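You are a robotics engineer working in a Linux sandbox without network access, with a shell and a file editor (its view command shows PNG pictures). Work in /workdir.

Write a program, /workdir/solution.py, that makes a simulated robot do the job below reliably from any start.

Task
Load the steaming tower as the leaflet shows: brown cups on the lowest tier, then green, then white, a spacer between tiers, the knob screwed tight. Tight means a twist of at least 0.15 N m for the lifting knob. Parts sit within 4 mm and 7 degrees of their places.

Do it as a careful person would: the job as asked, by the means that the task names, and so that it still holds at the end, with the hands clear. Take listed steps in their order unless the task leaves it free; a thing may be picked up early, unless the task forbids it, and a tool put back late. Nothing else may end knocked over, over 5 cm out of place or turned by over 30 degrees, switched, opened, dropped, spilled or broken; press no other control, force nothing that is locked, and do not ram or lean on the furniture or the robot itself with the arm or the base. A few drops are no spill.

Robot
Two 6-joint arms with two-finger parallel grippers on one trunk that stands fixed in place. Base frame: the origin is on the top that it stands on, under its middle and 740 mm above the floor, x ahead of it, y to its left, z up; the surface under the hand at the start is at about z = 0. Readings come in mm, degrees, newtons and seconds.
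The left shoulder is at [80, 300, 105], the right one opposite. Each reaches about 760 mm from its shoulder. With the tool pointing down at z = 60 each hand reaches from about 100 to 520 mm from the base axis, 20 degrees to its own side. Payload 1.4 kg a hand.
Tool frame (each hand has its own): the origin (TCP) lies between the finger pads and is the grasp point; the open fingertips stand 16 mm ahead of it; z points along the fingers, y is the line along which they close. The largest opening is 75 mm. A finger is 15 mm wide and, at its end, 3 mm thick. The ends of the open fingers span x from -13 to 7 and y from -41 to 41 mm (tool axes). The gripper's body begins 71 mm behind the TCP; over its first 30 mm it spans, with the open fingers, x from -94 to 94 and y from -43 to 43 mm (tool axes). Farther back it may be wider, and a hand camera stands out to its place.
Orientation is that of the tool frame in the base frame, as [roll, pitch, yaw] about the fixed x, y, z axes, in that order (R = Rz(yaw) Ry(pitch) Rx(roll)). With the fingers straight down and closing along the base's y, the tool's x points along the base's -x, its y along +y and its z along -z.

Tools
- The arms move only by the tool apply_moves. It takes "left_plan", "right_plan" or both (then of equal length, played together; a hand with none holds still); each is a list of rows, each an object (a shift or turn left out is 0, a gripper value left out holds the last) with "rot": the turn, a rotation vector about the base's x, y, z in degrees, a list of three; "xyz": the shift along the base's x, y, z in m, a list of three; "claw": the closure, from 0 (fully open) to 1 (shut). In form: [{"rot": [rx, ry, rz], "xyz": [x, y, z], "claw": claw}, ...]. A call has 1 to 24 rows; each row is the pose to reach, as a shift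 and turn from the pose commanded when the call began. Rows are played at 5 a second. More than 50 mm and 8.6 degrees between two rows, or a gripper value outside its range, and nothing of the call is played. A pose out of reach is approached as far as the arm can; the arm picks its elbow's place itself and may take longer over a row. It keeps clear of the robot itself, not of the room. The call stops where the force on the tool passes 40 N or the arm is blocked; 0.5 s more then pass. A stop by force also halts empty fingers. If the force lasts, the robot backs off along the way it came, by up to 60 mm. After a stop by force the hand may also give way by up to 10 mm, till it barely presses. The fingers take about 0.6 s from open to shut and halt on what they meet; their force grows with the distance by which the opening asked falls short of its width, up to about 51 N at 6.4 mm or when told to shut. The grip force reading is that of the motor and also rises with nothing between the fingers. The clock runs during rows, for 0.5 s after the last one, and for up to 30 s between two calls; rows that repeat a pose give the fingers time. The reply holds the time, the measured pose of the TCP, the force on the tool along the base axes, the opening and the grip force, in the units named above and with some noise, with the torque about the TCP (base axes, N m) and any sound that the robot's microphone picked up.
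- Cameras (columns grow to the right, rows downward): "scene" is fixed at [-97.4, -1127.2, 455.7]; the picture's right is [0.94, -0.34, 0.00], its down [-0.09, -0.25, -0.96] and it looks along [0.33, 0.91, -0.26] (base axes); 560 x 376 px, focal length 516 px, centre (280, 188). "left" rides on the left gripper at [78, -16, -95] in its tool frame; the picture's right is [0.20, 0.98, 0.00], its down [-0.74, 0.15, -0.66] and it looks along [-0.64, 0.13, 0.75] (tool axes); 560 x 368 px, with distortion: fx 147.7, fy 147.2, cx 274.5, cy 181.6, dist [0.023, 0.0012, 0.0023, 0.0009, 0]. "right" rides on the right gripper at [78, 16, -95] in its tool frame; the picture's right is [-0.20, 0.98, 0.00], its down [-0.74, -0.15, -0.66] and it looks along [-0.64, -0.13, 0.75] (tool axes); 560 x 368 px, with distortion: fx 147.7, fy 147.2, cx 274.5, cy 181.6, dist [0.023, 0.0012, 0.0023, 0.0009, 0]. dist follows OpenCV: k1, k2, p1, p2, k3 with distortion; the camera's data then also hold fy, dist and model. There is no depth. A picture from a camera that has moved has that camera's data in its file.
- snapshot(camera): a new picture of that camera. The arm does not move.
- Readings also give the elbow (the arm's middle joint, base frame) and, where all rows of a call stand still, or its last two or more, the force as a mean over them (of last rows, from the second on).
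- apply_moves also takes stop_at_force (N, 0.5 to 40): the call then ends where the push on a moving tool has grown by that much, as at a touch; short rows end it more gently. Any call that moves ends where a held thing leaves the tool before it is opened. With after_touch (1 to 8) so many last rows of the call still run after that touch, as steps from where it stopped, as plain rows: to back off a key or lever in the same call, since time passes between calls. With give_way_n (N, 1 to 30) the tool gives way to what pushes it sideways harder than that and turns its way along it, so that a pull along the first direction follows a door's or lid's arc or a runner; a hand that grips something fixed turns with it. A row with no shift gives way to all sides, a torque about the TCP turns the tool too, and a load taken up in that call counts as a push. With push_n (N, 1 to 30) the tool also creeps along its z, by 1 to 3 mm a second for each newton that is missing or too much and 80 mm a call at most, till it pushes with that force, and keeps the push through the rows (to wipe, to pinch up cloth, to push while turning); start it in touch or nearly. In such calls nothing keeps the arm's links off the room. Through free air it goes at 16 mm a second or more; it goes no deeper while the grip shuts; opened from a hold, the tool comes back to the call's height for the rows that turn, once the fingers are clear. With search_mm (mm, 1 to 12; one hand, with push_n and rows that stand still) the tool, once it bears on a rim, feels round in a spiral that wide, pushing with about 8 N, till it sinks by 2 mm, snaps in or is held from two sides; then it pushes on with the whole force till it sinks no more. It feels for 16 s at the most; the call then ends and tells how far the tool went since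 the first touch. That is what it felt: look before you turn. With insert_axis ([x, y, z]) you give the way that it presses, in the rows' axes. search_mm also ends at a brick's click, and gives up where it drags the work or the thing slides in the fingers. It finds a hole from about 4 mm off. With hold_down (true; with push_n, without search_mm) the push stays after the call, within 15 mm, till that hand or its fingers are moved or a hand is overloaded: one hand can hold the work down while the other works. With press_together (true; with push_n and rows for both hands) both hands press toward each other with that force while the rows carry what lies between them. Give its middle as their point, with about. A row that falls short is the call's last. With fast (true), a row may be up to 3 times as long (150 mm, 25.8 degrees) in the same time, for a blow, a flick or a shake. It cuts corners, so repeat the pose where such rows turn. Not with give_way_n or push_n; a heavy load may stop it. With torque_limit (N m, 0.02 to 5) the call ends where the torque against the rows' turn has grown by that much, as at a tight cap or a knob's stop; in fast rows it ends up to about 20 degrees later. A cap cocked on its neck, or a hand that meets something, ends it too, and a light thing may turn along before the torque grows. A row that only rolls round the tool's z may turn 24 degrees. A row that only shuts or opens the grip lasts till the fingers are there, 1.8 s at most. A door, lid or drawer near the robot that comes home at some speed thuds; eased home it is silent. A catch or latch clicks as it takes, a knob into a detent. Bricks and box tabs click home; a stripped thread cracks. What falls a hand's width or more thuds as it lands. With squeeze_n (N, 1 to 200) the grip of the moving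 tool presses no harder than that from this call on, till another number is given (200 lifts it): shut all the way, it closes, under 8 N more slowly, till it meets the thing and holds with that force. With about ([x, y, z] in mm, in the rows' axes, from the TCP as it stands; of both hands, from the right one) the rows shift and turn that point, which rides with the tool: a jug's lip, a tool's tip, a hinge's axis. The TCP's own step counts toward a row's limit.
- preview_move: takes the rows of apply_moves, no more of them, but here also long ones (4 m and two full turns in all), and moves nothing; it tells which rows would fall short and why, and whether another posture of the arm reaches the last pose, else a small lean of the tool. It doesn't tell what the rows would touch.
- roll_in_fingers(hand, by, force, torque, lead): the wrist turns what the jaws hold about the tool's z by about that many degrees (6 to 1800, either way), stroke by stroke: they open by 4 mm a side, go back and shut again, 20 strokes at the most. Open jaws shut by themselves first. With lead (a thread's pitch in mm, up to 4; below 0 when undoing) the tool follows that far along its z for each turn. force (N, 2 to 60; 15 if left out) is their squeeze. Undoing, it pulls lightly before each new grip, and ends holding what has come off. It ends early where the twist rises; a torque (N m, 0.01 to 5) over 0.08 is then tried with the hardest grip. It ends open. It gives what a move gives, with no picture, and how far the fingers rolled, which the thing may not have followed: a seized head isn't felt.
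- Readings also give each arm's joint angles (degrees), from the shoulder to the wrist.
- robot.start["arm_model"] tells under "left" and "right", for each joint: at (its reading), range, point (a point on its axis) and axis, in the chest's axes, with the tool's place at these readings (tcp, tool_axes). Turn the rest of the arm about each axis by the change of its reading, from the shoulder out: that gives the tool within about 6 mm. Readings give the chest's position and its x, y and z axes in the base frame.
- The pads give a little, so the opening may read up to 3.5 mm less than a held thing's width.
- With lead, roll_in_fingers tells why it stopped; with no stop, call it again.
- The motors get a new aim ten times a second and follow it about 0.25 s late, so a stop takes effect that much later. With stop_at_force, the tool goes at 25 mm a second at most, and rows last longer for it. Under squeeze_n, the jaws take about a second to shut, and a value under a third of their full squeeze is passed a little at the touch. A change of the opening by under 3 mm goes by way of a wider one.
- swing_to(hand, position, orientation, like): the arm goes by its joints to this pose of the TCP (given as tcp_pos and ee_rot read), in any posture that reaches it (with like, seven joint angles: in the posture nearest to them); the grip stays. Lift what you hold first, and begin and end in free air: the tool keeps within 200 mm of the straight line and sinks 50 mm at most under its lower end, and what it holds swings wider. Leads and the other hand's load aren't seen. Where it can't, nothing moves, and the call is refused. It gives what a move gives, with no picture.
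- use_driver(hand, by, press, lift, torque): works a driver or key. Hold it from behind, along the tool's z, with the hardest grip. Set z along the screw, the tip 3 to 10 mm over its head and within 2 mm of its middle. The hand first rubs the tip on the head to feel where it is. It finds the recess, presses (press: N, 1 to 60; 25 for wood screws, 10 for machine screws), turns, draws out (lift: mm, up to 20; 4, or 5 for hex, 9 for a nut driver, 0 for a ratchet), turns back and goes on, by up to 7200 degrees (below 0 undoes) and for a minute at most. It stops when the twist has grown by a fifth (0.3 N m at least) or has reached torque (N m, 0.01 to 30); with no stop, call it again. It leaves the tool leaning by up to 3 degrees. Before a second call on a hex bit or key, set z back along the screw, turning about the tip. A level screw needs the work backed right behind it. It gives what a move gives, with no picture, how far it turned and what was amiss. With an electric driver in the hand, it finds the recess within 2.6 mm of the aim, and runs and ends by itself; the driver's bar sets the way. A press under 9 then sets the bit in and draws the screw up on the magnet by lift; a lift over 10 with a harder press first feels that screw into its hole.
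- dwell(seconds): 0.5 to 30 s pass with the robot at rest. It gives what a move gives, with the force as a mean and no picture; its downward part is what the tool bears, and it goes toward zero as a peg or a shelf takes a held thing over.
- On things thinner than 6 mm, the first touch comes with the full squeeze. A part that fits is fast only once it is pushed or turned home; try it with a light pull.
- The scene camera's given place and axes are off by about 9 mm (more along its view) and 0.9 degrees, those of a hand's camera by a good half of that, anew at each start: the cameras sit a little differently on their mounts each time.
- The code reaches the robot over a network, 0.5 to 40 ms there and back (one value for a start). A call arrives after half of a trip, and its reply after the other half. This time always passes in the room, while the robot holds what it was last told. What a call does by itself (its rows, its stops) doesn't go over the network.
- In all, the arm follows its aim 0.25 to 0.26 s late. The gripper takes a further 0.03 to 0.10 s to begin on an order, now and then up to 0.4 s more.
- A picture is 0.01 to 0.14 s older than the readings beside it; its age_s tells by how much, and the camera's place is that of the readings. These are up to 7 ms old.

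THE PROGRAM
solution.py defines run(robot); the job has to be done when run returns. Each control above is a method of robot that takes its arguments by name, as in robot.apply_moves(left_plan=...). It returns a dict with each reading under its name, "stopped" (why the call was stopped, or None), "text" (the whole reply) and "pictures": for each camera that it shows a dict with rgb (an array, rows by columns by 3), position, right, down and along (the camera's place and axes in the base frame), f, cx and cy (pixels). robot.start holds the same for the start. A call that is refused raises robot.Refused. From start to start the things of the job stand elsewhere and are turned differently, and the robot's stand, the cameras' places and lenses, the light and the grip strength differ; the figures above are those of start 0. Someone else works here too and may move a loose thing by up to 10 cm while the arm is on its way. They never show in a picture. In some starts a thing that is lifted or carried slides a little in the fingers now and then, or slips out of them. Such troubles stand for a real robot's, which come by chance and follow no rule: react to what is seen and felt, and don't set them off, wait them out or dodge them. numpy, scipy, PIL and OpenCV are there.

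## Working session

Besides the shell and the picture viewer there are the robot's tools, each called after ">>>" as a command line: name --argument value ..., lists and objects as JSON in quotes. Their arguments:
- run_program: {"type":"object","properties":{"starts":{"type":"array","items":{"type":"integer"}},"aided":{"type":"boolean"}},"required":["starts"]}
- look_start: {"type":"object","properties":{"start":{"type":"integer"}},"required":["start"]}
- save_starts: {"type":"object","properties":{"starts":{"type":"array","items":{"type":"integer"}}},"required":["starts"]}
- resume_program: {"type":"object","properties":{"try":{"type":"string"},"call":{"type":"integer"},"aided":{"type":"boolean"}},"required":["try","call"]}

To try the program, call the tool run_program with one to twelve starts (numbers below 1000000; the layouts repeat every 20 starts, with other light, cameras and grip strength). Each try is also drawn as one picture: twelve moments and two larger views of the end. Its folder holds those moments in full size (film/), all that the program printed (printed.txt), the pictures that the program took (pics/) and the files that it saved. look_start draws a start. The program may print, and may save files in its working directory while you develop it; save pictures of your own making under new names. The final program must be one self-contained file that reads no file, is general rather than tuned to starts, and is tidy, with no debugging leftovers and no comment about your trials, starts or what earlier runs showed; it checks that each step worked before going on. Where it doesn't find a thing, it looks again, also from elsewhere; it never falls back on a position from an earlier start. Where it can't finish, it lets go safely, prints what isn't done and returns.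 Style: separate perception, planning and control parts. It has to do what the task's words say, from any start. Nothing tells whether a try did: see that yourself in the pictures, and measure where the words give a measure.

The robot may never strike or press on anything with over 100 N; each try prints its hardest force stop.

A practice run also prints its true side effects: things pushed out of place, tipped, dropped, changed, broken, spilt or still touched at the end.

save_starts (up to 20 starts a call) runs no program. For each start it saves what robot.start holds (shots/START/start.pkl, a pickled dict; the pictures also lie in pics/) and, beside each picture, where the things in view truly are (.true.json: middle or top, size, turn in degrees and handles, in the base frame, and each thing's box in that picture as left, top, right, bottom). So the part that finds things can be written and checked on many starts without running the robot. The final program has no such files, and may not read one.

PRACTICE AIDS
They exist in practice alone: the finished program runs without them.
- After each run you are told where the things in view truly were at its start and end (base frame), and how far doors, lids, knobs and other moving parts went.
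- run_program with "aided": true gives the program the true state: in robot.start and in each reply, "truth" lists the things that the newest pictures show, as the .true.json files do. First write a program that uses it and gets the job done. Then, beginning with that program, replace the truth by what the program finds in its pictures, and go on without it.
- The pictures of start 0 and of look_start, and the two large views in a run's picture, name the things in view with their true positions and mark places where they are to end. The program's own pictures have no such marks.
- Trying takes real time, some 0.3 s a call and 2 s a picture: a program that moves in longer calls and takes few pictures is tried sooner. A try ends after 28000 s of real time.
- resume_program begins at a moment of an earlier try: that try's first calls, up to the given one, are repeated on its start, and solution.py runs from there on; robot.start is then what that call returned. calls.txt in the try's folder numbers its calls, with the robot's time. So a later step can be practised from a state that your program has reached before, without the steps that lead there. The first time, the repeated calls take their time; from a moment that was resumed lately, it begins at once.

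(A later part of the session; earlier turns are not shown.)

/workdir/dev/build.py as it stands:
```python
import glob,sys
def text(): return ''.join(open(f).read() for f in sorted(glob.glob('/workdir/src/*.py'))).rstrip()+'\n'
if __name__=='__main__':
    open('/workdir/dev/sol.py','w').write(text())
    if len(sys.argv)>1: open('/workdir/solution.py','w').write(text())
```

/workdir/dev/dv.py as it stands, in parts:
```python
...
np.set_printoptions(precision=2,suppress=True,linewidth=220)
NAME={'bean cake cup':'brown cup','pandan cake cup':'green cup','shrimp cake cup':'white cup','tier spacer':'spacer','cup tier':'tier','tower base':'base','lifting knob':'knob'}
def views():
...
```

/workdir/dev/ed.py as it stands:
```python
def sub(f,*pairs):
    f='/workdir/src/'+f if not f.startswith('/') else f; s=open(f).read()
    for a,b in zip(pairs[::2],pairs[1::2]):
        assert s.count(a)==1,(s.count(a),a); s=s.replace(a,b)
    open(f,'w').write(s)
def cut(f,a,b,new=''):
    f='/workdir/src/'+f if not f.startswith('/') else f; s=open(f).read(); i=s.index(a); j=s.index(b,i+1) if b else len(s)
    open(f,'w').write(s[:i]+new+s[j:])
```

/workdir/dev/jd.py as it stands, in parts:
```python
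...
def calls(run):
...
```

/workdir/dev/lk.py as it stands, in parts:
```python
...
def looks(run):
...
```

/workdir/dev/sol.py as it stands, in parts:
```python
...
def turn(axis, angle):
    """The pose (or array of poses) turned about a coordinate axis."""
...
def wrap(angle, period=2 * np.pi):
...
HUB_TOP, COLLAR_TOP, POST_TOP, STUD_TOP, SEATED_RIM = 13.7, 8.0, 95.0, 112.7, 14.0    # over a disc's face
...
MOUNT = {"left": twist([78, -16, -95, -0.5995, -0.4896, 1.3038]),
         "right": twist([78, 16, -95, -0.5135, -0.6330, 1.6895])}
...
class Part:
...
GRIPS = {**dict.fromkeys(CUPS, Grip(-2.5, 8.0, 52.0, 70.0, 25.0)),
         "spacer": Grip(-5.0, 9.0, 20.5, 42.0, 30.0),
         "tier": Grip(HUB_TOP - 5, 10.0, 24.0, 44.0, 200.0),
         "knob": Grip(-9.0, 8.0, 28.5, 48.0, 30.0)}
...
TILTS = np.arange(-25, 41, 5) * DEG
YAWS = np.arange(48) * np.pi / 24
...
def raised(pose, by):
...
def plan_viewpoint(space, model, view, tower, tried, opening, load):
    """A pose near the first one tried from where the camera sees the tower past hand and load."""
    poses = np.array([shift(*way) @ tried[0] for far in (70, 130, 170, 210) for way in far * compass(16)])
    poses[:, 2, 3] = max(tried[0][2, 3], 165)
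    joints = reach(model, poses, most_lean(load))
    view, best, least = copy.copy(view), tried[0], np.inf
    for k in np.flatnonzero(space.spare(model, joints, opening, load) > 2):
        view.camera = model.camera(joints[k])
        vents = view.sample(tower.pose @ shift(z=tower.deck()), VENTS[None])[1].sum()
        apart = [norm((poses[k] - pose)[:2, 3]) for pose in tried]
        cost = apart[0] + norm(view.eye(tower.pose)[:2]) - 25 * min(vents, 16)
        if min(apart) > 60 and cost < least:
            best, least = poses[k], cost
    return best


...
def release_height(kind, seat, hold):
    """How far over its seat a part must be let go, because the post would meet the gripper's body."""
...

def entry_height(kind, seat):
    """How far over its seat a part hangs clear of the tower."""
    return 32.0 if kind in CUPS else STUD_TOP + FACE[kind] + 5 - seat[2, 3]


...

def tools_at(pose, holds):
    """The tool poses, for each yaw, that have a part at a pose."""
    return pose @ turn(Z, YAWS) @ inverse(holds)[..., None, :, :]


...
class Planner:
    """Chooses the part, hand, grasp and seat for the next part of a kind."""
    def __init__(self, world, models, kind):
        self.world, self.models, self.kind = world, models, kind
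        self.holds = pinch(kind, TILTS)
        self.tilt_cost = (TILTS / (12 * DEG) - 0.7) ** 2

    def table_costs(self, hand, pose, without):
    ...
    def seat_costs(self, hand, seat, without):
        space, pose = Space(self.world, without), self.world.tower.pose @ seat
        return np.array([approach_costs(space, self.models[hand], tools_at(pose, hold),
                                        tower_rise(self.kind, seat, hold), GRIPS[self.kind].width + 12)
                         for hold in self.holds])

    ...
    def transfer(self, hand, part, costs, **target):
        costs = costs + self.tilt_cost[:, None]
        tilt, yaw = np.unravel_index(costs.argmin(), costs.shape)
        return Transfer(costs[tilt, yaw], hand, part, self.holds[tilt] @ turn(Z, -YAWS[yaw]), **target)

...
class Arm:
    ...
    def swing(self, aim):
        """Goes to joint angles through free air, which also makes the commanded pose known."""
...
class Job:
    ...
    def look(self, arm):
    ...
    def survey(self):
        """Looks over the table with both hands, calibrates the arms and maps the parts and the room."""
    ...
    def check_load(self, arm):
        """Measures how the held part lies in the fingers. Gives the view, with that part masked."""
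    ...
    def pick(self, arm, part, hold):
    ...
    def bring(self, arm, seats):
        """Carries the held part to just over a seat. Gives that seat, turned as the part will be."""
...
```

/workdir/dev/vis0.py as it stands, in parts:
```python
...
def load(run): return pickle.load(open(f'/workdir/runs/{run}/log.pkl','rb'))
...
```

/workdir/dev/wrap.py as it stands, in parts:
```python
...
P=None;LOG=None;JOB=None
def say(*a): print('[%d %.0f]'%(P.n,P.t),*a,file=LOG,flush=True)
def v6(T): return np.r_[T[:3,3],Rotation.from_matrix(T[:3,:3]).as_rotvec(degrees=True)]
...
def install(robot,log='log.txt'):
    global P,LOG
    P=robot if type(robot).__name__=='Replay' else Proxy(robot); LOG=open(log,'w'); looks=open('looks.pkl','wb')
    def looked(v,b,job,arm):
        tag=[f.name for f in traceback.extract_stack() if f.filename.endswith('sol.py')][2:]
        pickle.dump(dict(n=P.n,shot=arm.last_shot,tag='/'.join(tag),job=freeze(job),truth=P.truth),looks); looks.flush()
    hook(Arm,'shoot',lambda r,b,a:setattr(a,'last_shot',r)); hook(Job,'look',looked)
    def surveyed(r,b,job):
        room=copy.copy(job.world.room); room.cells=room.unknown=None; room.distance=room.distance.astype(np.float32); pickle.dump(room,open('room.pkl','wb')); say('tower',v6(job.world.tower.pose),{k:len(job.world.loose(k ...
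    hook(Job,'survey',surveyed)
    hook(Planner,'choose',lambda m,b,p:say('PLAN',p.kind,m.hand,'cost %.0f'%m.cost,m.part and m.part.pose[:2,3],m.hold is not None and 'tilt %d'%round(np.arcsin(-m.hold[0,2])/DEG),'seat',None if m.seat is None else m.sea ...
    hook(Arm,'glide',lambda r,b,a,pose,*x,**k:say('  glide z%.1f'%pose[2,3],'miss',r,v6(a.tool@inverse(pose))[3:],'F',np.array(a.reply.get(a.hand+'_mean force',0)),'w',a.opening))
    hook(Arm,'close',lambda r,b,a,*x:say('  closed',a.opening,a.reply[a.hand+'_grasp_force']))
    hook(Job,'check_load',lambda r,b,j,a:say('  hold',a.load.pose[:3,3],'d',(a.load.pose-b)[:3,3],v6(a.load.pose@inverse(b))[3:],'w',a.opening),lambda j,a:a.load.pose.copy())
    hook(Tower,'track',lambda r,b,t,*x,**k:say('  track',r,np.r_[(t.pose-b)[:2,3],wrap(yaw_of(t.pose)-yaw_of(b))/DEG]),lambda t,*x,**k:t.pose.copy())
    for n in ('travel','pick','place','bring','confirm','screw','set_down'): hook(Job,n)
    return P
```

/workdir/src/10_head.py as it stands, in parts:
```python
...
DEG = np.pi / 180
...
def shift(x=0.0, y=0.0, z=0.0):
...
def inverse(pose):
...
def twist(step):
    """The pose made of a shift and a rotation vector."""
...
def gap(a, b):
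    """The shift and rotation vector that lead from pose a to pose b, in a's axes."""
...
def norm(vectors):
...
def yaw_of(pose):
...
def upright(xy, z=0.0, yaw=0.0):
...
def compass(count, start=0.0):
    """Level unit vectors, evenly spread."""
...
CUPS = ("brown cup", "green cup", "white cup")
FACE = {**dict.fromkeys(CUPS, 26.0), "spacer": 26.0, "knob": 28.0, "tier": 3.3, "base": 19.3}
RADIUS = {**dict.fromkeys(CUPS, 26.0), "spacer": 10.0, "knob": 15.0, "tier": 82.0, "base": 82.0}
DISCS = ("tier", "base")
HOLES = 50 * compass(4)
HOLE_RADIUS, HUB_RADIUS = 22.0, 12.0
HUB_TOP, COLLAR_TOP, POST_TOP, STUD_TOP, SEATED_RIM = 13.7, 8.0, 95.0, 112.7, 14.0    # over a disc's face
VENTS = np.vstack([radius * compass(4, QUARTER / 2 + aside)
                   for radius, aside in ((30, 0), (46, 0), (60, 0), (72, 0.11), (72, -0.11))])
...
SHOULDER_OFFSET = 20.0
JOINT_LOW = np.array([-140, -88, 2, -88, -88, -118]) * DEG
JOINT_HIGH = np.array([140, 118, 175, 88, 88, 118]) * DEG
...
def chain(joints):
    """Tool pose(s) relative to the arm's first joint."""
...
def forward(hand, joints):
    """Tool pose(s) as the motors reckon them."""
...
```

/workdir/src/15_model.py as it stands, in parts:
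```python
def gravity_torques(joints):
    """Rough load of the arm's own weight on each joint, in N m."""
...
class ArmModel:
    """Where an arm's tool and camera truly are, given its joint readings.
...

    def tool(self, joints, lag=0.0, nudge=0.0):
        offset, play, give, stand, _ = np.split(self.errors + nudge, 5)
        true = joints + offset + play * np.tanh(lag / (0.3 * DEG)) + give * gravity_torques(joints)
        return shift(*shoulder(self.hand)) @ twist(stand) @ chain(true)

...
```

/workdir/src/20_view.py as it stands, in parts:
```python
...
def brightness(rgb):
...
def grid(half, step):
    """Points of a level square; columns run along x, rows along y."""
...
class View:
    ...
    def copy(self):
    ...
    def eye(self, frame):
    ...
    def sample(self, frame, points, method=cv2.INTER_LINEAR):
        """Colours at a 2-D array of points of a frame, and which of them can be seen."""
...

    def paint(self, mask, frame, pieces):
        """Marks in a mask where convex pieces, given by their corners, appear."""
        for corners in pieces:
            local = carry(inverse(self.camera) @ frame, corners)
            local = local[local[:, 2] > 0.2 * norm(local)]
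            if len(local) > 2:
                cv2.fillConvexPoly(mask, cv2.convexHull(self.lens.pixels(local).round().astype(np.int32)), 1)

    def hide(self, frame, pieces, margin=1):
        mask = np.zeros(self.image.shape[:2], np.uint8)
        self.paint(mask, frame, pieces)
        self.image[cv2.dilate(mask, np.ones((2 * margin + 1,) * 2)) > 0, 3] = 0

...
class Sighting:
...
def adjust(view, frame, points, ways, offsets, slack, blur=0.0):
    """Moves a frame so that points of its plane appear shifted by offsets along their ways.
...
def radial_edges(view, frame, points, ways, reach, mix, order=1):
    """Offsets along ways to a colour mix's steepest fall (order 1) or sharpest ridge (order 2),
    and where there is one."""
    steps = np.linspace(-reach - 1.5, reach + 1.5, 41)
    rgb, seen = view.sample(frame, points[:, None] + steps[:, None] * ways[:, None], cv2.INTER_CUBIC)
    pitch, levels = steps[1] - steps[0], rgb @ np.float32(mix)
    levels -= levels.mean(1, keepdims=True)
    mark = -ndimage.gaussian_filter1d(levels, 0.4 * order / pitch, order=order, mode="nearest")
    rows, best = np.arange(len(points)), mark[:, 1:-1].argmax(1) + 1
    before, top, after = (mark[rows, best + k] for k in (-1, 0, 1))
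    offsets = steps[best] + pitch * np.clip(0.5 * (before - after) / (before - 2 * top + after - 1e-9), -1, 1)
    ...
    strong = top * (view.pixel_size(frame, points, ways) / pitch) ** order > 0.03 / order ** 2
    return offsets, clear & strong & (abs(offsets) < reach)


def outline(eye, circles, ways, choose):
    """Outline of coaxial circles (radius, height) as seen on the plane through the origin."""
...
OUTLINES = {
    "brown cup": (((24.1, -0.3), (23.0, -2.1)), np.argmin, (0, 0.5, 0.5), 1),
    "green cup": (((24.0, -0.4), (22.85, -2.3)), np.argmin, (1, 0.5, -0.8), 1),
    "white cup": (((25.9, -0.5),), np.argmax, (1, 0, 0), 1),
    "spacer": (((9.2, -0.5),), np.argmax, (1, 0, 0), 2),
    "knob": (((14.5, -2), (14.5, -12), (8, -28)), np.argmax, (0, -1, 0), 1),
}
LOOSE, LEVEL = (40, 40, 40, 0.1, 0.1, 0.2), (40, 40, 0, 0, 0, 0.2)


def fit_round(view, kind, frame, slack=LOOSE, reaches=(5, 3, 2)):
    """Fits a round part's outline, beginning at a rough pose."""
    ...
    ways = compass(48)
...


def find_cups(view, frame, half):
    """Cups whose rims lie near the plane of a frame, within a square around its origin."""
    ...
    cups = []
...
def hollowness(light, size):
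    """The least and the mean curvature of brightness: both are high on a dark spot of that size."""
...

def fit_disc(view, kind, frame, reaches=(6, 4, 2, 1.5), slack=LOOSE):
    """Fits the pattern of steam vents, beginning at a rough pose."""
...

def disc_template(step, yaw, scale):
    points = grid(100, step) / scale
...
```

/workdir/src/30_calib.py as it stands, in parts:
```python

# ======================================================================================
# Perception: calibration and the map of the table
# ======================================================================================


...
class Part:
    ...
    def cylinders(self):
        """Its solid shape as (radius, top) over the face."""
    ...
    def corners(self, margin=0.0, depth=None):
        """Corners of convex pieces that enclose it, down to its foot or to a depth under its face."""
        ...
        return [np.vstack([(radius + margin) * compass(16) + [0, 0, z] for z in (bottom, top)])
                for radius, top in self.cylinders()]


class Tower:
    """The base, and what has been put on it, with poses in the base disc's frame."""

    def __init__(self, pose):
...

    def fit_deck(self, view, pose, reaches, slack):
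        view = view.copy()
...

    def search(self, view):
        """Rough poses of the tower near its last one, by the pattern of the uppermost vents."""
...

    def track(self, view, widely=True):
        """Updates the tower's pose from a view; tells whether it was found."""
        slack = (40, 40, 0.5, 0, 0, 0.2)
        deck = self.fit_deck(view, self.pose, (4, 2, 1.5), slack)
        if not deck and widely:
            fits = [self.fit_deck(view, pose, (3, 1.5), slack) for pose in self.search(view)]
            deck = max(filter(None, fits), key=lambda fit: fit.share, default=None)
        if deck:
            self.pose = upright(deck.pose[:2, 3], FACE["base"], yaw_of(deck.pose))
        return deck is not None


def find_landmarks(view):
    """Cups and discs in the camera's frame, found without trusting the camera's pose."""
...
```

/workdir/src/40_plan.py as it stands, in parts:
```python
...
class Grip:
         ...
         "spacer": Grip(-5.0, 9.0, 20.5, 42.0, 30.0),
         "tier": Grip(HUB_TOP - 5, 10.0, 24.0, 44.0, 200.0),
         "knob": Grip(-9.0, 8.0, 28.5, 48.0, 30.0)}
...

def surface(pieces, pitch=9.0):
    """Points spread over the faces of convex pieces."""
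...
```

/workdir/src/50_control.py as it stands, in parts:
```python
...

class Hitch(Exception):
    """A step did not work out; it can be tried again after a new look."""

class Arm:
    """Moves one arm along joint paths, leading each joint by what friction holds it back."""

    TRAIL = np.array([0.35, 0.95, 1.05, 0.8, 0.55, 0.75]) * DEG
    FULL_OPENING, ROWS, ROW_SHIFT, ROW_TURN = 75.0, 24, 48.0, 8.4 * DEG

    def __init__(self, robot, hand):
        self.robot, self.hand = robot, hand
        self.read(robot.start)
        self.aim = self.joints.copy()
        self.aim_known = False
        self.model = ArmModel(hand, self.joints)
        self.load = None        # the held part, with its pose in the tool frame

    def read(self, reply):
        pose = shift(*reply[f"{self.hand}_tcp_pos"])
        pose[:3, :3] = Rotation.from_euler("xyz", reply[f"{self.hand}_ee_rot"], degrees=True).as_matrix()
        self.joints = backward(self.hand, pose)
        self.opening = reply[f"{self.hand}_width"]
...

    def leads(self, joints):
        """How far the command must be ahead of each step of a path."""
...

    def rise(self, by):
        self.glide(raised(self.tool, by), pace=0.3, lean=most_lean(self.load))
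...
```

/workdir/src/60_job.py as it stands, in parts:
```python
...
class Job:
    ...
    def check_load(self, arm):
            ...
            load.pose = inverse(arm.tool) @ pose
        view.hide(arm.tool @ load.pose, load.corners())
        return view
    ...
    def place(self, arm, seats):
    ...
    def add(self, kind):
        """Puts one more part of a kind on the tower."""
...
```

View /workdir/v/jd.png

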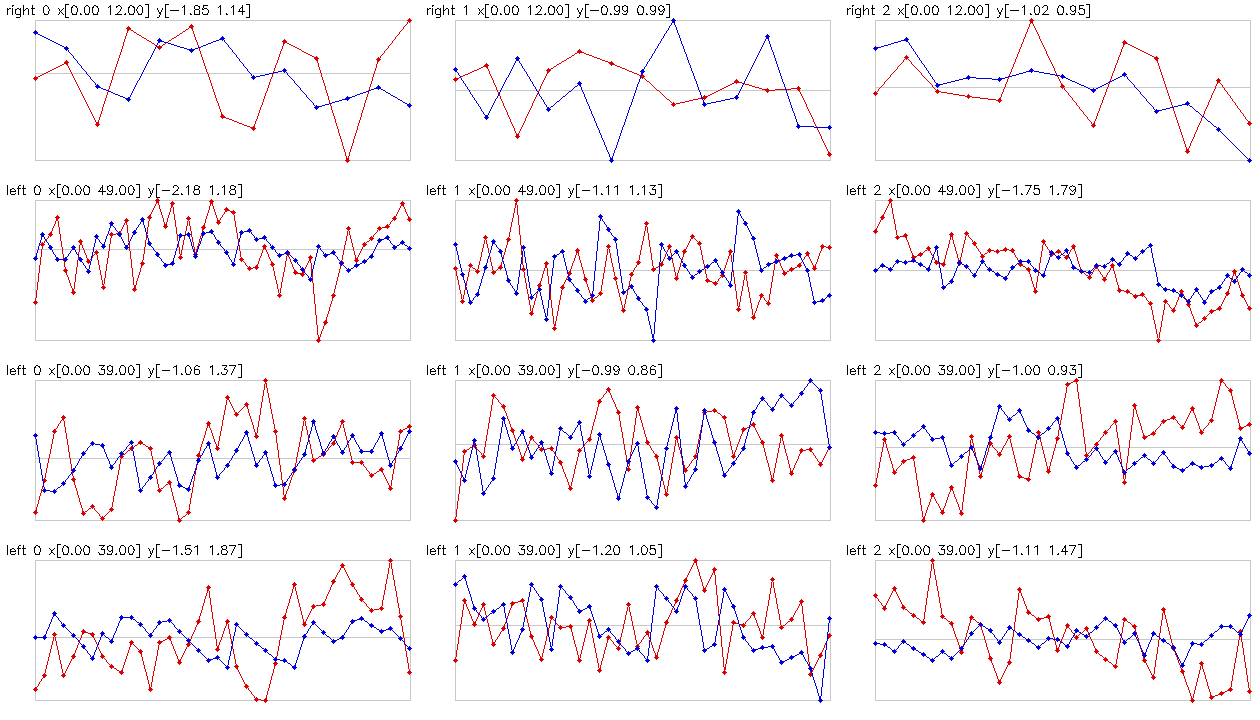

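```bash
cd /workdir/dev
python - <<'E'
from ed import *
cut('50_control.py','class Arm:','    def read(self',
'''class Arm:
    """Moves one arm along joint paths, leading each joint by what friction and load hold it back."""

    STIFFNESS = np.repeat([80.0, 10.0], 3)      # N m per radian of lead
    FRICTION = np.repeat([0.54, 0.09], 3)       # N m, without load
    JERK = np.array([0.06, 0.09, 0.12, 0.1, 0.1, 0.1]) * DEG
    FULL_OPENING, ROWS, ROW_SHIFT, ROW_TURN = 75.0, 24, 48.0, 8.4 * DEG

    def __init__(self, robot, hand):
        self.robot, self.hand = robot, hand
        self.read(robot.start)
        self.aim = self.joints.copy()
        self.aim_known = False
        self.bias = np.zeros(6)
        self.model = ArmModel(hand, self.joints)
        self.load = None        # the held part, with its pose in the tool frame

''')
cut('50_control.py','    def leads(self','    def rise(self',
'''    def band(self, joints):
        """Middle and half width of the leads at which the joints stay at rest."""
        heights = chain(joints[..., None, :] + 1e-3 * np.eye(7, 6, -1))[..., 2, 3]
        burden = (WEIGHT[self.load.kind] if self.load else 0) * (heights[..., :1] - heights[..., 1:])
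        friction = self.FRICTION + 0.14 * abs(gravity_torques(joints) + burden)
        return self.bias - burden / self.STIFFNESS, friction / self.STIFFNESS

    def leads(self, joints):
        """How far the command must be ahead of each step of a path; idle joints are eased off."""
        middle, half = self.band(self.joints)
        ways = [np.clip((self.aim - self.joints - middle) / half, -0.5, 0.5)]
        for step in np.diff(joints, axis=0, prepend=[self.joints]):
            ways.append(np.clip(ways[-1] + step / (0.04 * DEG), -1, 1))
        middle, half = self.band(joints)
        return middle + np.array(ways[1:]) * half, ways[-1]

    def follow(self, path, pace=1.0, free=True, **options):
        """Moves along a joint path, easing in and out, and comes to rest.

        What a move through free air leaves undone corrects the later leads."""
        path = np.vstack([self.joints, path])
        if np.isnan(path).any():
            raise Hitch("a pose is out of reach")
        along = np.r_[0, np.cumsum(self.strides(forward(self.hand, path)) + 1e-9)]
        for count in range(int(1.3 * along[-1] / pace) + 1, self.ROWS - 1):
            speed = np.minimum(np.minimum(np.arange(count) + 1, np.arange(count)[::-1] + 0.4), 3)
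            stops = along[-1] * np.cumsum(speed) / speed.sum()
            joints = np.array([np.interp(stops, along, angles) for angles in path.T]).T
            leads, ways = self.leads(joints)
            aims = np.clip(joints + leads, JOINT_LOW, JOINT_HIGH)
            if self.strides(forward(self.hand, np.vstack([self.aim, aims]))).max() < 1:
                self.play([*aims, aims[-1], aims[-1]], **options)
                undone = np.clip(joints[-1] - self.joints, -DEG, DEG) * (free & (abs(ways) == 1))
                self.bias = np.clip(self.bias + 0.35 * undone, -DEG, DEG)
                return
        middle = np.array([np.interp(along[-1] / 2, along, angles) for angles in path.T])
        self.follow([*path[1:][along[1:] < along[-1] / 2], middle], pace, free, **options)
        self.follow(path[along > along[-1] / 2], pace, free, **options)

    def strides(self, poses):
        """The steps between poses, in rows of the greatest length."""
        steps = gap(poses[:-1], poses[1:])
        return np.maximum(norm(steps[:, :3]) / self.ROW_SHIFT, norm(steps[:, 3:]) / self.ROW_TURN)

    def miss(self, pose, tool=None):
        """The shift of the held part's foot (or the TCP) and the turn by which the tool is off a pose."""
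        tool = self.tool if tool is None else tool
        point = self.load.pose @ [0, 0, -FACE[self.load.kind], 1] if self.load else np.eye(4)[3]
        spin = Rotation.from_matrix((tool @ inverse(pose))[..., :3, :3]).as_rotvec()
        return np.concatenate([((tool - pose) @ point)[..., :3], spin], axis=-1)

    def posture(self, pose, lean):
        """Joint angles for a tool pose. Joints move in jerks, so as few as possible are stirred."""
        joints = reach(self.model, pose[None], lean)[0]
        if np.isnan(joints).any():
            raise Hitch("a pose is out of reach")
        misses = self.miss(pose, self.model.tool(joints + 1e-4 * np.eye(7, 6, -1))) * MISS_WEIGHTS
        effect, rest = (misses[1:] - misses[0]).T / 1e-4, np.r_[misses[0, :3], 0, 0, 0]
        here, options = self.joints + self.model.play(self.joints - self.aim), []
        for stirred in map(np.array, itertools.product((False, True), repeat=6)):
            step = np.where(stirred, 0, here - joints)
            step[stirred] = np.linalg.lstsq(effect[:, stirred], -rest - effect @ step, rcond=None)[0]
            cost = ((rest + effect @ step) ** 2).sum() + ((effect * self.JERK * stirred) ** 2).sum()
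            goal = joints + step - self.model.play(np.sign(here - joints - step))
            options.append((cost, np.where(stirred, goal, self.joints)))
        return min(options, key=lambda option: option[0])[1]

    def glide(self, pose, pace=0.25, lean=3 * DEG, free=True):
        """Moves straight to a tool pose; gives the miss."""
        step = gap(self.tool, pose)
        shares = np.linspace(0, 1, int(norm(step[:3]) / 12) + 2)[1:]
        path = reach(self.model, np.array([self.tool @ twist(share * step) for share in shares]), 40 * DEG)
        self.follow([*path[:-1], self.posture(pose, lean)], pace, free)
        return self.miss(pose)

    def settle(self, pose, within, tries=4, lean=3 * DEG):
        """Glides to a pose and corrects until the miss is small."""
        for _ in range(tries):
            if norm((self.miss(pose) * MISS_WEIGHTS)[[0, 1, 2, 5]]) > within:
                self.glide(pose, lean=lean)
        return self.miss(pose)

    def nod(self, by, free=True):
        """Raises or lowers the tool by the shoulder alone, which keeps all other joints exactly in place."""
        self.follow([nodded(self.joints, by)], 0.2, free)

''')
sub('50_control.py','''class Hitch(Exception):''','''MISS_WEIGHTS = np.array([1, 1, 0.4, 0.5 / DEG, 0.5 / DEG, 0.6 / DEG])


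class Hitch(Exception):''','''# ======================================================================================


MISS''','''# ======================================================================================

MISS''')
sub('15_model.py','''    def tool(self, joints, lag=0.0, nudge=0.0):
        offset, play, give, stand, _ = np.split(self.errors + nudge, 5)
        true = joints + offset + play * np.tanh(lag / (0.3 * DEG)) + give * gravity_torques(joints)
''','''    def play(self, lag, nudge=0.0):
        return (self.errors + nudge)[6:12] * np.tanh(lag / (0.2 * DEG))

    def tool(self, joints, lag=0.0, nudge=0.0):
        offset, _, give, stand, _ = np.split(self.errors + nudge, 5)
        true = joints + offset + self.play(lag, nudge) + give * gravity_torques(joints)
''')
sub('10_head.py','''13.7, 8.0, 95.0, 112.7''','''13.7, 13.7, 97.0, 112.7''','''DISCS = ("tier", "base")''','''WEIGHT = {**dict.fromkeys(CUPS, 0.5), "spacer": 0.2, "knob": 0.2, "tier": 2.0}     # N
DISCS = ("tier", "base")''')
sub('40_plan.py','''def surface(pieces''','''def nodded(joints, by):
    """Joint angles with the tool raised by the shoulder alone."""
    return joints - np.eye(6)[1] * by / (norm(chain(joints)[:2, 3]) - SHOULDER_OFFSET)


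def surface(pieces''','Grip(HUB_TOP - 5, 10.0','Grip(HUB_TOP - 3.5, 10.0')
# perception: shared feature extraction
cut('20_view.py','def fit_round(','def find_cups','''def rim_offsets(view, kind, frame, reach):
    """Points of a round part's outline, their outward ways and how far out they are seen;
    then how many points could have been seen."""
    circles, choose, mix, order = OUTLINES[kind]
    points = outline(view.eye(frame), circles, RIM_WAYS, choose)
    offsets, found, clear = radial_edges(view, frame, points, RIM_WAYS, reach, mix, order)
    return points[found], RIM_WAYS[found], offsets[found], clear.sum()


def fit_round(view, kind, frame, slack=LOOSE, reaches=(5, 3, 2)):
    """Fits a round part's outline, beginning at a rough pose."""
    for reach in reaches:
        points, ways, offsets, _ = rim_offsets(view, kind, frame, reach)
        if len(points) < 16:
            return None
        frame, information, agree = adjust(view, frame, points, ways, offsets, (*slack[:5], 0), blur=0.4)
    information[5] = information[:, 5] = 0
    return Sighting(kind, frame, information / 3, agree.sum() / len(RIM_WAYS))


''')
sub('20_view.py','''    return offsets, clear & strong & (abs(offsets) < reach)''','''    return offsets, clear & strong & (abs(offsets) < reach), clear & seen[:, len(steps) // 2]''',
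'''    and where there is one."""''','''    where there is one, and where one could be seen."""''',
'''LOOSE, LEVEL =''','''RIM_WAYS = compass(48)
LOOSE, LEVEL =''',
'''    def paint(self, mask, frame, pieces):''','''    def paint(self, mask, frame, pieces, value=1):''','''.round().astype(np.int32)), 1)''','''.round().astype(np.int32)), value)''',
'''    def hide(self, frame, pieces, margin=1):
        mask = np.zeros(self.image.shape[:2], np.uint8)
        self.paint(mask, frame, pieces)
''','''    def hide(self, frame, pieces, margin=1, windows=()):
        mask = np.zeros(self.image.shape[:2], np.uint8)
        self.paint(mask, frame, pieces)
        self.paint(mask, frame, windows, 0)
''')
cut('20_view.py','def fit_disc(','def disc_template','''def vent_offsets(view, frame, reach):
    """As rim_offsets, for a disc's steam vents; each counts twice, along x and along y."""
    step = 0.5
    window = grid(reach + 5, step)
    side, rim = len(window), 10
    rgb, seen = view.sample(frame, (VENTS[:, None, None] + window).reshape(-1, side, 3))
    light = np.log(brightness(rgb) + 0.06).reshape(-1, side, side)
    hollow, depth = hollowness(light, 1.6 / step)
    clear = ndimage.minimum_filter(seen.reshape(light.shape), (1, 13, 13))
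    points, offsets = [], []
    for k, vent in enumerate(VENTS):
        inner = hollow[k, rim:-rim, rim:-rim]
        row, column = np.add(np.unravel_index(inner.argmax(), inner.shape), rim)
        inside = rim < min(row, column) and max(row, column) < side - rim - 1
        if inside and inner.max() > 0.02 and clear[k, row, column]:
            near = np.s_[row - 3:row + 4, column - 3:column + 4]
            weight = np.maximum(depth[k][near] - 0.6 * depth[k][near].max(), 0)
            points += [vent, vent]
            offsets += list(np.tensordot(weight, window[near][..., :2]) / weight.sum())
    ways = np.tile(np.eye(3)[:2], (len(points) // 2, 1))
    return np.reshape(points, (-1, 3)), ways, np.array(offsets), 2 * clear[:, side // 2, side // 2].sum()


def fit_disc(view, kind, frame, reaches=(6, 4, 2, 1.5), slack=LOOSE):
    """Fits the pattern of steam vents, beginning at a rough pose."""
    for reach in reaches:
        points, ways, offsets, _ = vent_offsets(view, frame, reach)
        if len(points) < 12:
            return None
        frame, information, agree = adjust(view, frame, points, ways, offsets, slack)
    return Sighting(kind, frame, information, agree.reshape(-1, 2).all(1).sum() / len(VENTS))


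''')
cut('30_calib.py','    def fit_deck(','    def search(','''    def on_deck(self):
        return [part for part in self.stack if part.kind != "tier" and part.pose[2, 3] > self.deck()]

    def deck_view(self, view, pose):
        """The view with all masked that stands on the uppermost disc."""
        view = view.copy()
        for part in self.on_deck():
            view.hide(pose @ part.pose, part.corners(-1, depth=10 if part.kind in CUPS else None), 0)
        return view

    def fit(self, view, pose, reaches):
        """Fits the uppermost vents and cups, beginning at a rough pose. Gives the support and the pose."""
        deck_view, deck = self.deck_view(view, pose), shift(z=self.deck())
        cups = [part for part in self.on_deck() if part.kind in CUPS[:2]]
        for reach in reaches:
            marks = [vent_offsets(deck_view, pose @ deck, reach)]
            for cup in cups:
                points, ways, offsets, visible = rim_offsets(view, cup.kind, pose @ shift(*cup.pose[:3, 3]), reach)
                marks.append(((points + (cup.pose - deck)[:3, 3])[::4], ways[::4], offsets[::4], visible / 4))
            points, ways, offsets, visible = (np.concatenate(list(map(np.atleast_1d, m))) for m in zip(*marks))
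            if len(points) < 12:
                return 0, pose
            frame, _, agree = adjust(view, pose @ deck, points, ways, offsets, (40, 40, 0.5, 0, 0, 0.2))
            pose = frame @ inverse(deck)
        return agree.sum() * (agree.sum() >= max(14, 0.5 * visible.sum())), pose

''')
cut('30_calib.py','    def track(','def find_landmarks','''    def track(self, view, widely=True):
        """Updates the tower's pose from a view; tells whether it was found."""
        support, pose = self.fit(view, self.pose, (4, 2, 1.5))
        if not support and widely:
            support, pose = max((self.fit(view, pose, (3, 1.5)) for pose in self.search(view)), key=lambda fit: fit[0])
        if support:
            self.pose = upright(pose[:2, 3], FACE["base"], yaw_of(pose))
        return support


''')
sub('30_calib.py','''                for radius, top in self.cylinders()]
''','''                for radius, top in self.cylinders()]

    def windows(self):
        """Corners of the openings through which it lets the camera see."""
        return [hole + (HOLE_RADIUS - 1.5) * compass(16) - [0, 0, 1.5] for hole in HOLES if self.kind == "tier"]
''')
sub('60_job.py','''view.hide(arm.tool @ load.pose, load.corners())''','''view.hide(arm.tool @ load.pose, load.corners(), windows=load.windows())''')
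E
python build.py; cat > t11.py <<'E'
from lk import *
for run in sys.argv[1:]:
  for l in looks(run):
    j=l['job']; sh=l['shot']; v=j.view(sh); a=j.arms[sh.hand]; t=j.world.tower
    if 'pick' in l['tag'] or l['n']>250: continue
    for p in t.stack:
        if p.kind=='spacer': p.pose=shift(z=39.7)
    if a.load: v.hide(a.tool@a.load.pose,a.load.corners(),windows=a.load.windows())
    tr=[x for x in l['truth'] if x['name']=='tower base']
    s,p=t.fit(v,t.pose,(4,2,1.5)); print(l['n'],l['tag'][-30:],a.load and a.load.kind,s,p[:3,3],round(yaw_of(p)/DEG,1),tr and (tr[0]['centre'],tr[0]['yaw']))
E
python t11.py 008_start43
```

```text
71 place/bring/check_load brown cup 26 [322.85 -53.16  19.33] 0.7 ([322.0, -53.0, 66.0], -89.0)
76 place/check_load brown cup 23 [322.41 -53.33  19.76] 0.6 ([322.0, -53.0, 66.0], -89.0)
83 place brown cup 22 [322.51 -53.25  19.53] 0.7 ([322.0, -53.0, 66.0], -89.0)
86 place None 34 [322.19 -53.74  19.55] 0.6 ([322.0, -53.0, 66.0], -89.0)
100 place/bring/check_load brown cup 40 [323.24 -52.91  19.08] 0.6 ([322.0, -53.0, 66.0], -89.0)
104 place/check_load brown cup 39 [322.44 -53.41  19.38] 0.7 ([322.0, -53.0, 66.0], -89.0)
108 place brown cup 33 [322.49 -53.16  18.96] 0.6 ([322.0, -53.0, 66.0], -89.0)
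111 place None 55 [322.61 -53.58  19.75] 0.6 ([322.0, -53.0, 66.0], -89.0)
125 place/bring/check_load brown cup 51 [322.91 -53.81  18.05] 0.6 ([322.0, -53.0, 66.0], -89.0)
129 place/check_load brown cup 44 [322.92 -53.36  18.93] 0.5 ([322.0, -53.0, 66.0], -89.0)
136 place brown cup 33 [322.95 -53.8   18.55] 0.4 ([322.0, -53.0, 66.0], -90.0)
139 place None 64 [322.42 -53.35  18.92] 0.5 ([322.0, -53.0, 66.0], -90.0)
156 place/bring/check_load brown cup 60 [321.51 -52.12  18.1 ] 0.6 ([322.0, -53.0, 66.0], -90.0)
159 place/check_load brown cup 44 [321.97 -52.08  18.07] 0.4 ([322.0, -53.0, 66.0], -90.0)
166 place brown cup 38 [322.   -52.46  18.45] 0.3 ([322.0, -53.0, 66.0], -90.0)
169 place None 66 [321.98 -52.72  18.79] 0.5 ([322.0, -53.0, 66.0], -90.0)
185 place/bring/check_load spacer 70 [323.05 -53.25  18.84] 0.5 ([322.0, -53.0, 66.0], -90.0)
188 place/check_load spacer 70 [322.98 -53.21  18.22] 0.6 ([322.0, -53.0, 66.0], -90.0)
196 place spacer 70 [322.98 -52.78  18.87] 0.5 ([322.0, -53.0, 66.0], -90.0)
198 place spacer 71 [322.88 -53.12  18.98] 0.4 ([322.0, -53.0, 66.0], -90.0)
200 place spacer 71 [323.02 -52.87  19.05] 0.6 ([322.0, -53.0, 66.0], -90.0)
202 place spacer 68 [322.77 -52.99  17.94] 0.6 ([322.0, -53.0, 66.0], -90.0)
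204 place spacer 54 [322.64 -52.6   18.59] 0.5 ([322.0, -53.0, 66.0], -90.0)
207 place None 69 [323.18 -53.02  18.73] 0.5 ([322.0, -53.0, 66.0], -90.0)
222 place/bring/check_load tier 16 [323.42 -55.54  18.75] 0.3 ([322.0, -53.0, 66.0], -90.0)
224 ce/bring/find_tower/check_load tier 24 [323.74 -55.15  20.1 ] 0.7 ([322.0, -53.0, 66.0], -90.0)
226 ce/bring/find_tower/check_load tier 33 [323.77 -56.16  18.74] 0.7 ([322.0, -53.0, 66.0], -90.0)
232 place/check_load tier 0 [323.62 -55.25  18.29] 0.6 ([322.0, -53.0, 66.0], -90.0)
240 place tier 0 [323.9  -54.48  19.86] -1.1 ([322.0, -53.0, 66.0], -90.0)
242 place tier 0 [323.39 -54.66  19.4 ] 0.1 ([322.0, -53.0, 66.0], -90.0)
244 place tier 0 [322.95 -55.87  19.08] 0.1 ([322.0, -53.0, 66.0], -90.0)
246 place tier 0 [322.91 -56.13  18.21] 0.5 ([322.0, -53.0, 66.0], -90.0)
248 place tier 14 [321.83 -55.52  19.14] 0.6 ([322.0, -53.0, 66.0], -90.0)
```

```bash
cd /workdir/dev; python - <<'E'
from ed import *
cut('40_plan.py','def entry_height','def tools_at','''def contact_height(kind, seat):
    """How far over its seat a part first needs to be exactly in line."""
    return 0.0 if kind in CUPS else (STUD_TOP if kind == "knob" else POST_TOP) + FACE[kind] - seat[2, 3]


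def entry_height(kind, seat):
    """How far over its seat a part hangs clear of the tower."""
    return 32.0 if kind in CUPS else STUD_TOP + FACE[kind] + 6 - seat[2, 3]


def tower_rise(kind, seat, hold, reserve=0.0):
    """The heights over a seat that a part passes, and how much it may lean there."""
    return ((release_height(kind, seat, hold) - reserve / 2, 0), (contact_height(kind, seat) + reserve, 0),
            (entry_height(kind, seat) + reserve, (8 if kind in CUPS else 4) * DEG))


''')
sub('40_plan.py','tower_rise(self.kind, seat, hold), GRIPS','tower_rise(self.kind, seat, hold, 4), GRIPS',
'''        self.tilt_cost = (TILTS / (12 * DEG) - 0.7) ** 2
''','''        eyes = (turn(Z, YAWS) @ inverse(self.holds)[:, None])[..., :2, :]
        self.grasp_costs = {}
        for hand in models:
            # A tier is best held so that the camera looks at the tower through one of its holes.
            x, y = np.moveaxis(eyes @ MOUNT[hand][:, 3], -1, 0)
            blindness = (kind == "tier") * 1.5 * (1 - np.cos(4 * np.arctan2(y, x)))
            self.grasp_costs[hand] = (TILTS[:, None] / (10 * DEG) - 0.6) ** 2 + blindness
''','costs = costs + self.tilt_cost[:, None]','costs = costs + self.grasp_costs[hand]',
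'for far in (70, 130, 170, 210)','for far in (35, 70, 130, 170, 210)','if min(apart) > 60 and','if min(apart) > 30 * len(tried) and')
sub('/workdir/dev/wrap.py',"'miss',r,v6(a.tool@inverse(pose))[3:],","'miss',r[:3],r[3:]/DEG,")
E
cat > ex1.py <<'E'
import wrap, traceback
from sol import *
from wrap import say,v6
def tr(name):
    t=[x for x in wrap.P.truth or [] if x['name']==name]; return [(x['centre'],x['yaw']) for x in t]
def run(robot):
    import wrap as W
    robot=W.install(robot)
    try: go(robot,W)
    except Exception: W.LOG.write(traceback.format_exc()); W.LOG.flush()
def go(robot,W):
    def tr(name): return [(x['centre'],x['yaw']) for x in W.P.truth or [] if x['name']==name and x['centre'][2]>30]
    job=Job(robot); job.survey(); tower=job.world.tower
    kind='tier'
    move=Planner(job.world,job.models,kind); tower.stack.append(Part('spacer',shift(z=39.7))); move=move.choose(); arm=job.arms[move.hand]
    job.pick(arm,move.part,move.hold); load=arm.load
    seat=job.bring(arm,[move.seat]); hc=contact_height(kind,seat); up=entry_height(kind,seat)-hc
    for k,(dx,dy,dw) in enumerate([(0,0,0),(1,0,0),(0,1,0),(-1,0,0),(0,-1,0),(0,0,5),(0,0,-10),(2,0,0),(0,-2,0),(-3,0,0),(0,3,0)]):
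        tower.track(job.check_load(arm),widely=False); say('TRIAL',dx,dy,dw,tr('tower base'),tr('cup tier'))
        true=raised(tower.pose@seat,hc)@inverse(load.pose)
        goal=shift(dx,dy)@raised(tower.pose@seat@turn(Z,dw*DEG),hc)@inverse(load.pose)
        hover=arm.model.tool(nodded(reach(arm.model,goal[None],3*DEG)[0],up))
        arm.settle(hover,0.8,tries=6,lean=5*DEG)
        def rep(t): m=arm.miss(true); say('  >',t,m[:3],m[3:]/DEG,'F',np.array(arm.reply.get(arm.hand+'_mean force',0))); return m[2]
        for to in (8,-6,-12):
            arm.nod(to-arm.miss(true)[2],free=False); z=rep('nod %d'%to)
            if z<-3 : break
        job.look(arm); say('   truth',tr('tower base'),tr('cup tier'))
        if z>-3:
            arm.read(robot.apply_moves(**{arm.hand+'_plan':[{}]*2},push_n=6,search_mm=4,insert_axis=[0,0,-1])); rep('search'); say([l for l in arm.reply['text'].split('\n') if ': [' not in l and '_' not in l])
            job.look(arm); say('   truth',tr('tower base'),tr('cup tier'))
            arm.swing(arm.joints)
        arm.glide(raised(true,up),lean=8*DEG,free=False)
E
python build.py; printf "import sys; sys.path.insert(0,'/workdir/dev')\nfrom ex1 import run\n" > ../solution.py
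```

```text
(no output)
```

>>> run_program --starts '[43,44,45]' --aided true

```text
start 43: the program ran to its end; ended at 294 s after 183 calls; force stops 0; side effects: tower tray2 is still touched; picture: runs/010_start43/film.png
truly, at the start (base frame, mm): tower base middle [322.0, -53.0, 66.0], turned -89.0 degrees; bean cake cup middle [335.0, -367.0, 13.0], turned 145.0 degrees; bean cake cup middle [499.0, -280.0, 13.0], turned 20.0 degrees; bean cake cup middle [417.0, -282.0, 13.0], turned -121.0 degrees; tier spacer middle [216.0, 72.0, 13.0], turned -56.0 degrees; cup tier middle [408.0, 151.0, 9.0], turned -73.0 degrees; pandan cake cup middle [149.0, -346.0, 13.0], turned -9.0 degrees; pandan cake cup middle [499.0, -197.0, 13.0], turned -27.0 degrees; pandan cake cup middle [335.0, -280.0, 13.0], turned 98.0 degrees; pandan cake cup middle [532.0, -390.0, 13.0], turned 44.0 degrees; tier spacer middle [258.0, 148.0, 13.0], turned -55.0 degrees; cup tier middle [293.0, 367.0, 9.0], turned 2.0 degrees; shrimp cake cup middle [424.0, -400.0, 13.0], turned -98.0 degrees; shrimp cake cup middle [335.0, -197.0, 13.0], turned 51.0 degrees; shrimp cake cup middle [245.0, -304.0, 13.0], turned -44.0 degrees; shrimp cake cup middle [417.0, -195.0, 13.0], turned -168.0 degrees
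truly, at the end (base frame, mm): tower base middle [323.0, -53.0, 66.0], turned -89.0 degrees; bean cake cup middle [335.0, -367.0, 13.0], turned 145.0 degrees; bean cake cup middle [190.0, -188.0, 13.0], turned -107.0 degrees; bean cake cup middle [499.0, -280.0, 13.0], turned 20.0 degrees; bean cake cup middle [417.0, -282.0, 13.0], turned -121.0 degrees; tier spacer middle [216.0, 72.0, 13.0], turned -56.0 degrees; cup tier middle [408.0, 151.0, 9.0], turned -73.0 degrees; pandan cake cup middle [149.0, -346.0, 13.0], turned -9.0 degrees; pandan cake cup middle [499.0, -197.0, 13.0], turned -27.0 degrees; pandan cake cup middle [335.0, -280.0, 13.0], turned 98.0 degrees; pandan cake cup middle [532.0, -390.0, 13.0], turned 44.0 degrees; tier spacer middle [258.0, 148.0, 13.0], turned -55.0 degrees; cup tier middle [322.0, -51.0, 147.0], turned -90.0 degrees; shrimp cake cup middle [424.0, -400.0, 13.0], turned -98.0 degrees; shrimp cake cup middle [335.0, -197.0, 13.0], turned 51.0 degrees; shrimp cake cup middle [245.0, -304.0, 13.0], turned -44.0 degrees

start 44: the program ran to its end; ended at 252 s after 178 calls; force stops 0; side effects: tower tray1 is still touched; picture: runs/010_start44/film.png
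truly, at the start (base frame, mm): tower base middle [331.0, -53.0, 66.0], turned -93.0 degrees; bean cake cup middle [335.0, -367.0, 13.0], turned 145.0 degrees; bean cake cup middle [143.0, -109.0, 13.0], turned -54.0 degrees; bean cake cup middle [508.0, -284.0, 13.0], turned 7.0 degrees; bean cake cup middle [423.0, -283.0, 13.0], turned -113.0 degrees; tier spacer middle [206.0, 73.0, 13.0], turned -64.0 degrees; cup tier middle [380.0, 152.0, 9.0], turned -101.0 degrees; pandan cake cup middle [166.0, -354.0, 13.0], turned -8.0 degrees; pandan cake cup middle [499.0, -197.0, 13.0], turned -27.0 degrees; pandan cake cup middle [338.0, -280.0, 13.0], turned 99.0 degrees; pandan cake cup middle [588.0, -354.0, 13.0], turned 84.0 degrees; tier spacer middle [138.0, 98.0, 13.0], turned -103.0 degrees; cup tier middle [299.0, 384.0, 9.0], turned -139.0 degrees; shrimp cake cup middle [484.0, -383.0, 13.0], turned -89.0 degrees; shrimp cake cup middle [296.0, -194.0, 13.0], turned 60.0 degrees; shrimp cake cup middle [201.0, -200.0, 13.0], turned -66.0 degrees
truly, at the end (base frame, mm): tower base middle [331.0, -55.0, 66.0], turned -92.0 degrees; bean cake cup middle [335.0, -367.0, 13.0], turned 145.0 degrees; bean cake cup middle [143.0, -109.0, 13.0], turned -54.0 degrees; bean cake cup middle [508.0, -284.0, 13.0], turned 7.0 degrees; bean cake cup middle [423.0, -283.0, 13.0], turned -113.0 degrees; cup tier middle [330.0, -54.0, 148.0], turned -92.0 degrees; pandan cake cup middle [166.0, -354.0, 13.0], turned -8.0 degrees; pandan cake cup middle [499.0, -197.0, 13.0], turned -27.0 degrees; pandan cake cup middle [338.0, -280.0, 13.0], turned 99.0 degrees; pandan cake cup middle [588.0, -354.0, 13.0], turned 84.0 degrees; tier spacer middle [138.0, 98.0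, 13.0], turned -103.0 degrees; cup tier middle [299.0, 384.0, 9.0], turned -139.0 degrees; shrimp cake cup middle [484.0, -383.0, 13.0], turned -89.0 degrees; shrimp cake cup middle [296.0, -194.0, 13.0], turned 60.0 degrees; shrimp cake cup middle [201.0, -200.0, 13.0], turned -66.0 degrees; shrimp cake cup middle [399.0, -199.0, 13.0], turned -168.0 degrees

start 45: the program ran to its end; ended at 227 s after 165 calls; force stops 0; side effects: tower tray2 is still touched; picture: runs/010_start45/film.png
truly, at the start (base frame, mm): tower base middle [329.0, 152.0, 66.0], turned -87.0 degrees; bean cake cup middle [335.0, -204.0, 13.0], turned 153.0 degrees; bean cake cup middle [142.0, 51.0, 13.0], turned -118.0 degrees; bean cake cup middle [514.0, -86.0, 13.0], turned 166.0 degrees; bean cake cup middle [417.0, -82.0, 13.0], turned -121.0 degrees; tier spacer middle [185.0, 269.0, 13.0], turned -127.0 degrees; cup tier middle [438.0, 350.0, 9.0], turned -78.0 degrees; pandan cake cup middle [135.0, -175.0, 13.0], turned 15.0 degrees; pandan cake cup middle [499.0, 3.0, 13.0], turned -27.0 degrees; pandan cake cup middle [336.0, -84.0, 13.0], turned 96.0 degrees; pandan cake cup middle [502.0, -195.0, 13.0], turned 66.0 degrees; tier spacer middle [297.0, 292.0, 13.0], turned -99.0 degrees; cup tier middle [206.0, 516.0, 9.0], turned -107.0 degrees; shrimp cake cup middle [417.0, -165.0, 13.0], turned -74.0 degrees; shrimp cake cup middle [336.0, 5.0, 13.0], turned -21.0 degrees; shrimp cake cup middle [132.0, -68.0, 13.0], turned -69.0 degrees
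truly, at the end (base frame, mm): tower base middle [329.0, 151.0, 66.0], turned -88.0 degrees; bean cake cup middle [335.0, -204.0, 13.0], turned 153.0 degrees; bean cake cup middle [142.0, 51.0, 13.0], turned -118.0 degrees; bean cake cup middle [514.0, -86.0, 13.0], turned 166.0 degrees; bean cake cup middle [417.0, -82.0, 13.0], turned -121.0 degrees; tier spacer middle [185.0, 269.0, 13.0], turned -127.0 degrees; cup tier middle [438.0, 350.0, 9.0], turned -78.0 degrees; pandan cake cup middle [135.0, -175.0, 13.0], turned 15.0 degrees; pandan cake cup middle [499.0, 3.0, 13.0], turned -27.0 degrees; pandan cake cup middle [336.0, -84.0, 13.0], turned 96.0 degrees; pandan cake cup middle [502.0, -195.0, 13.0], turned 66.0 degrees; tier spacer middle [297.0, 292.0, 13.0], turned -99.0 degrees; cup tier middle [329.0, 151.0, 145.0], turned -178.0 degrees; shrimp cake cup middle [417.0, -165.0, 13.0], turned -74.0 degrees; shrimp cake cup middle [336.0, 5.0, 13.0], turned -21.0 degrees; shrimp cake cup middle [132.0, -68.0, 13.0], turned -69.0 degrees
```

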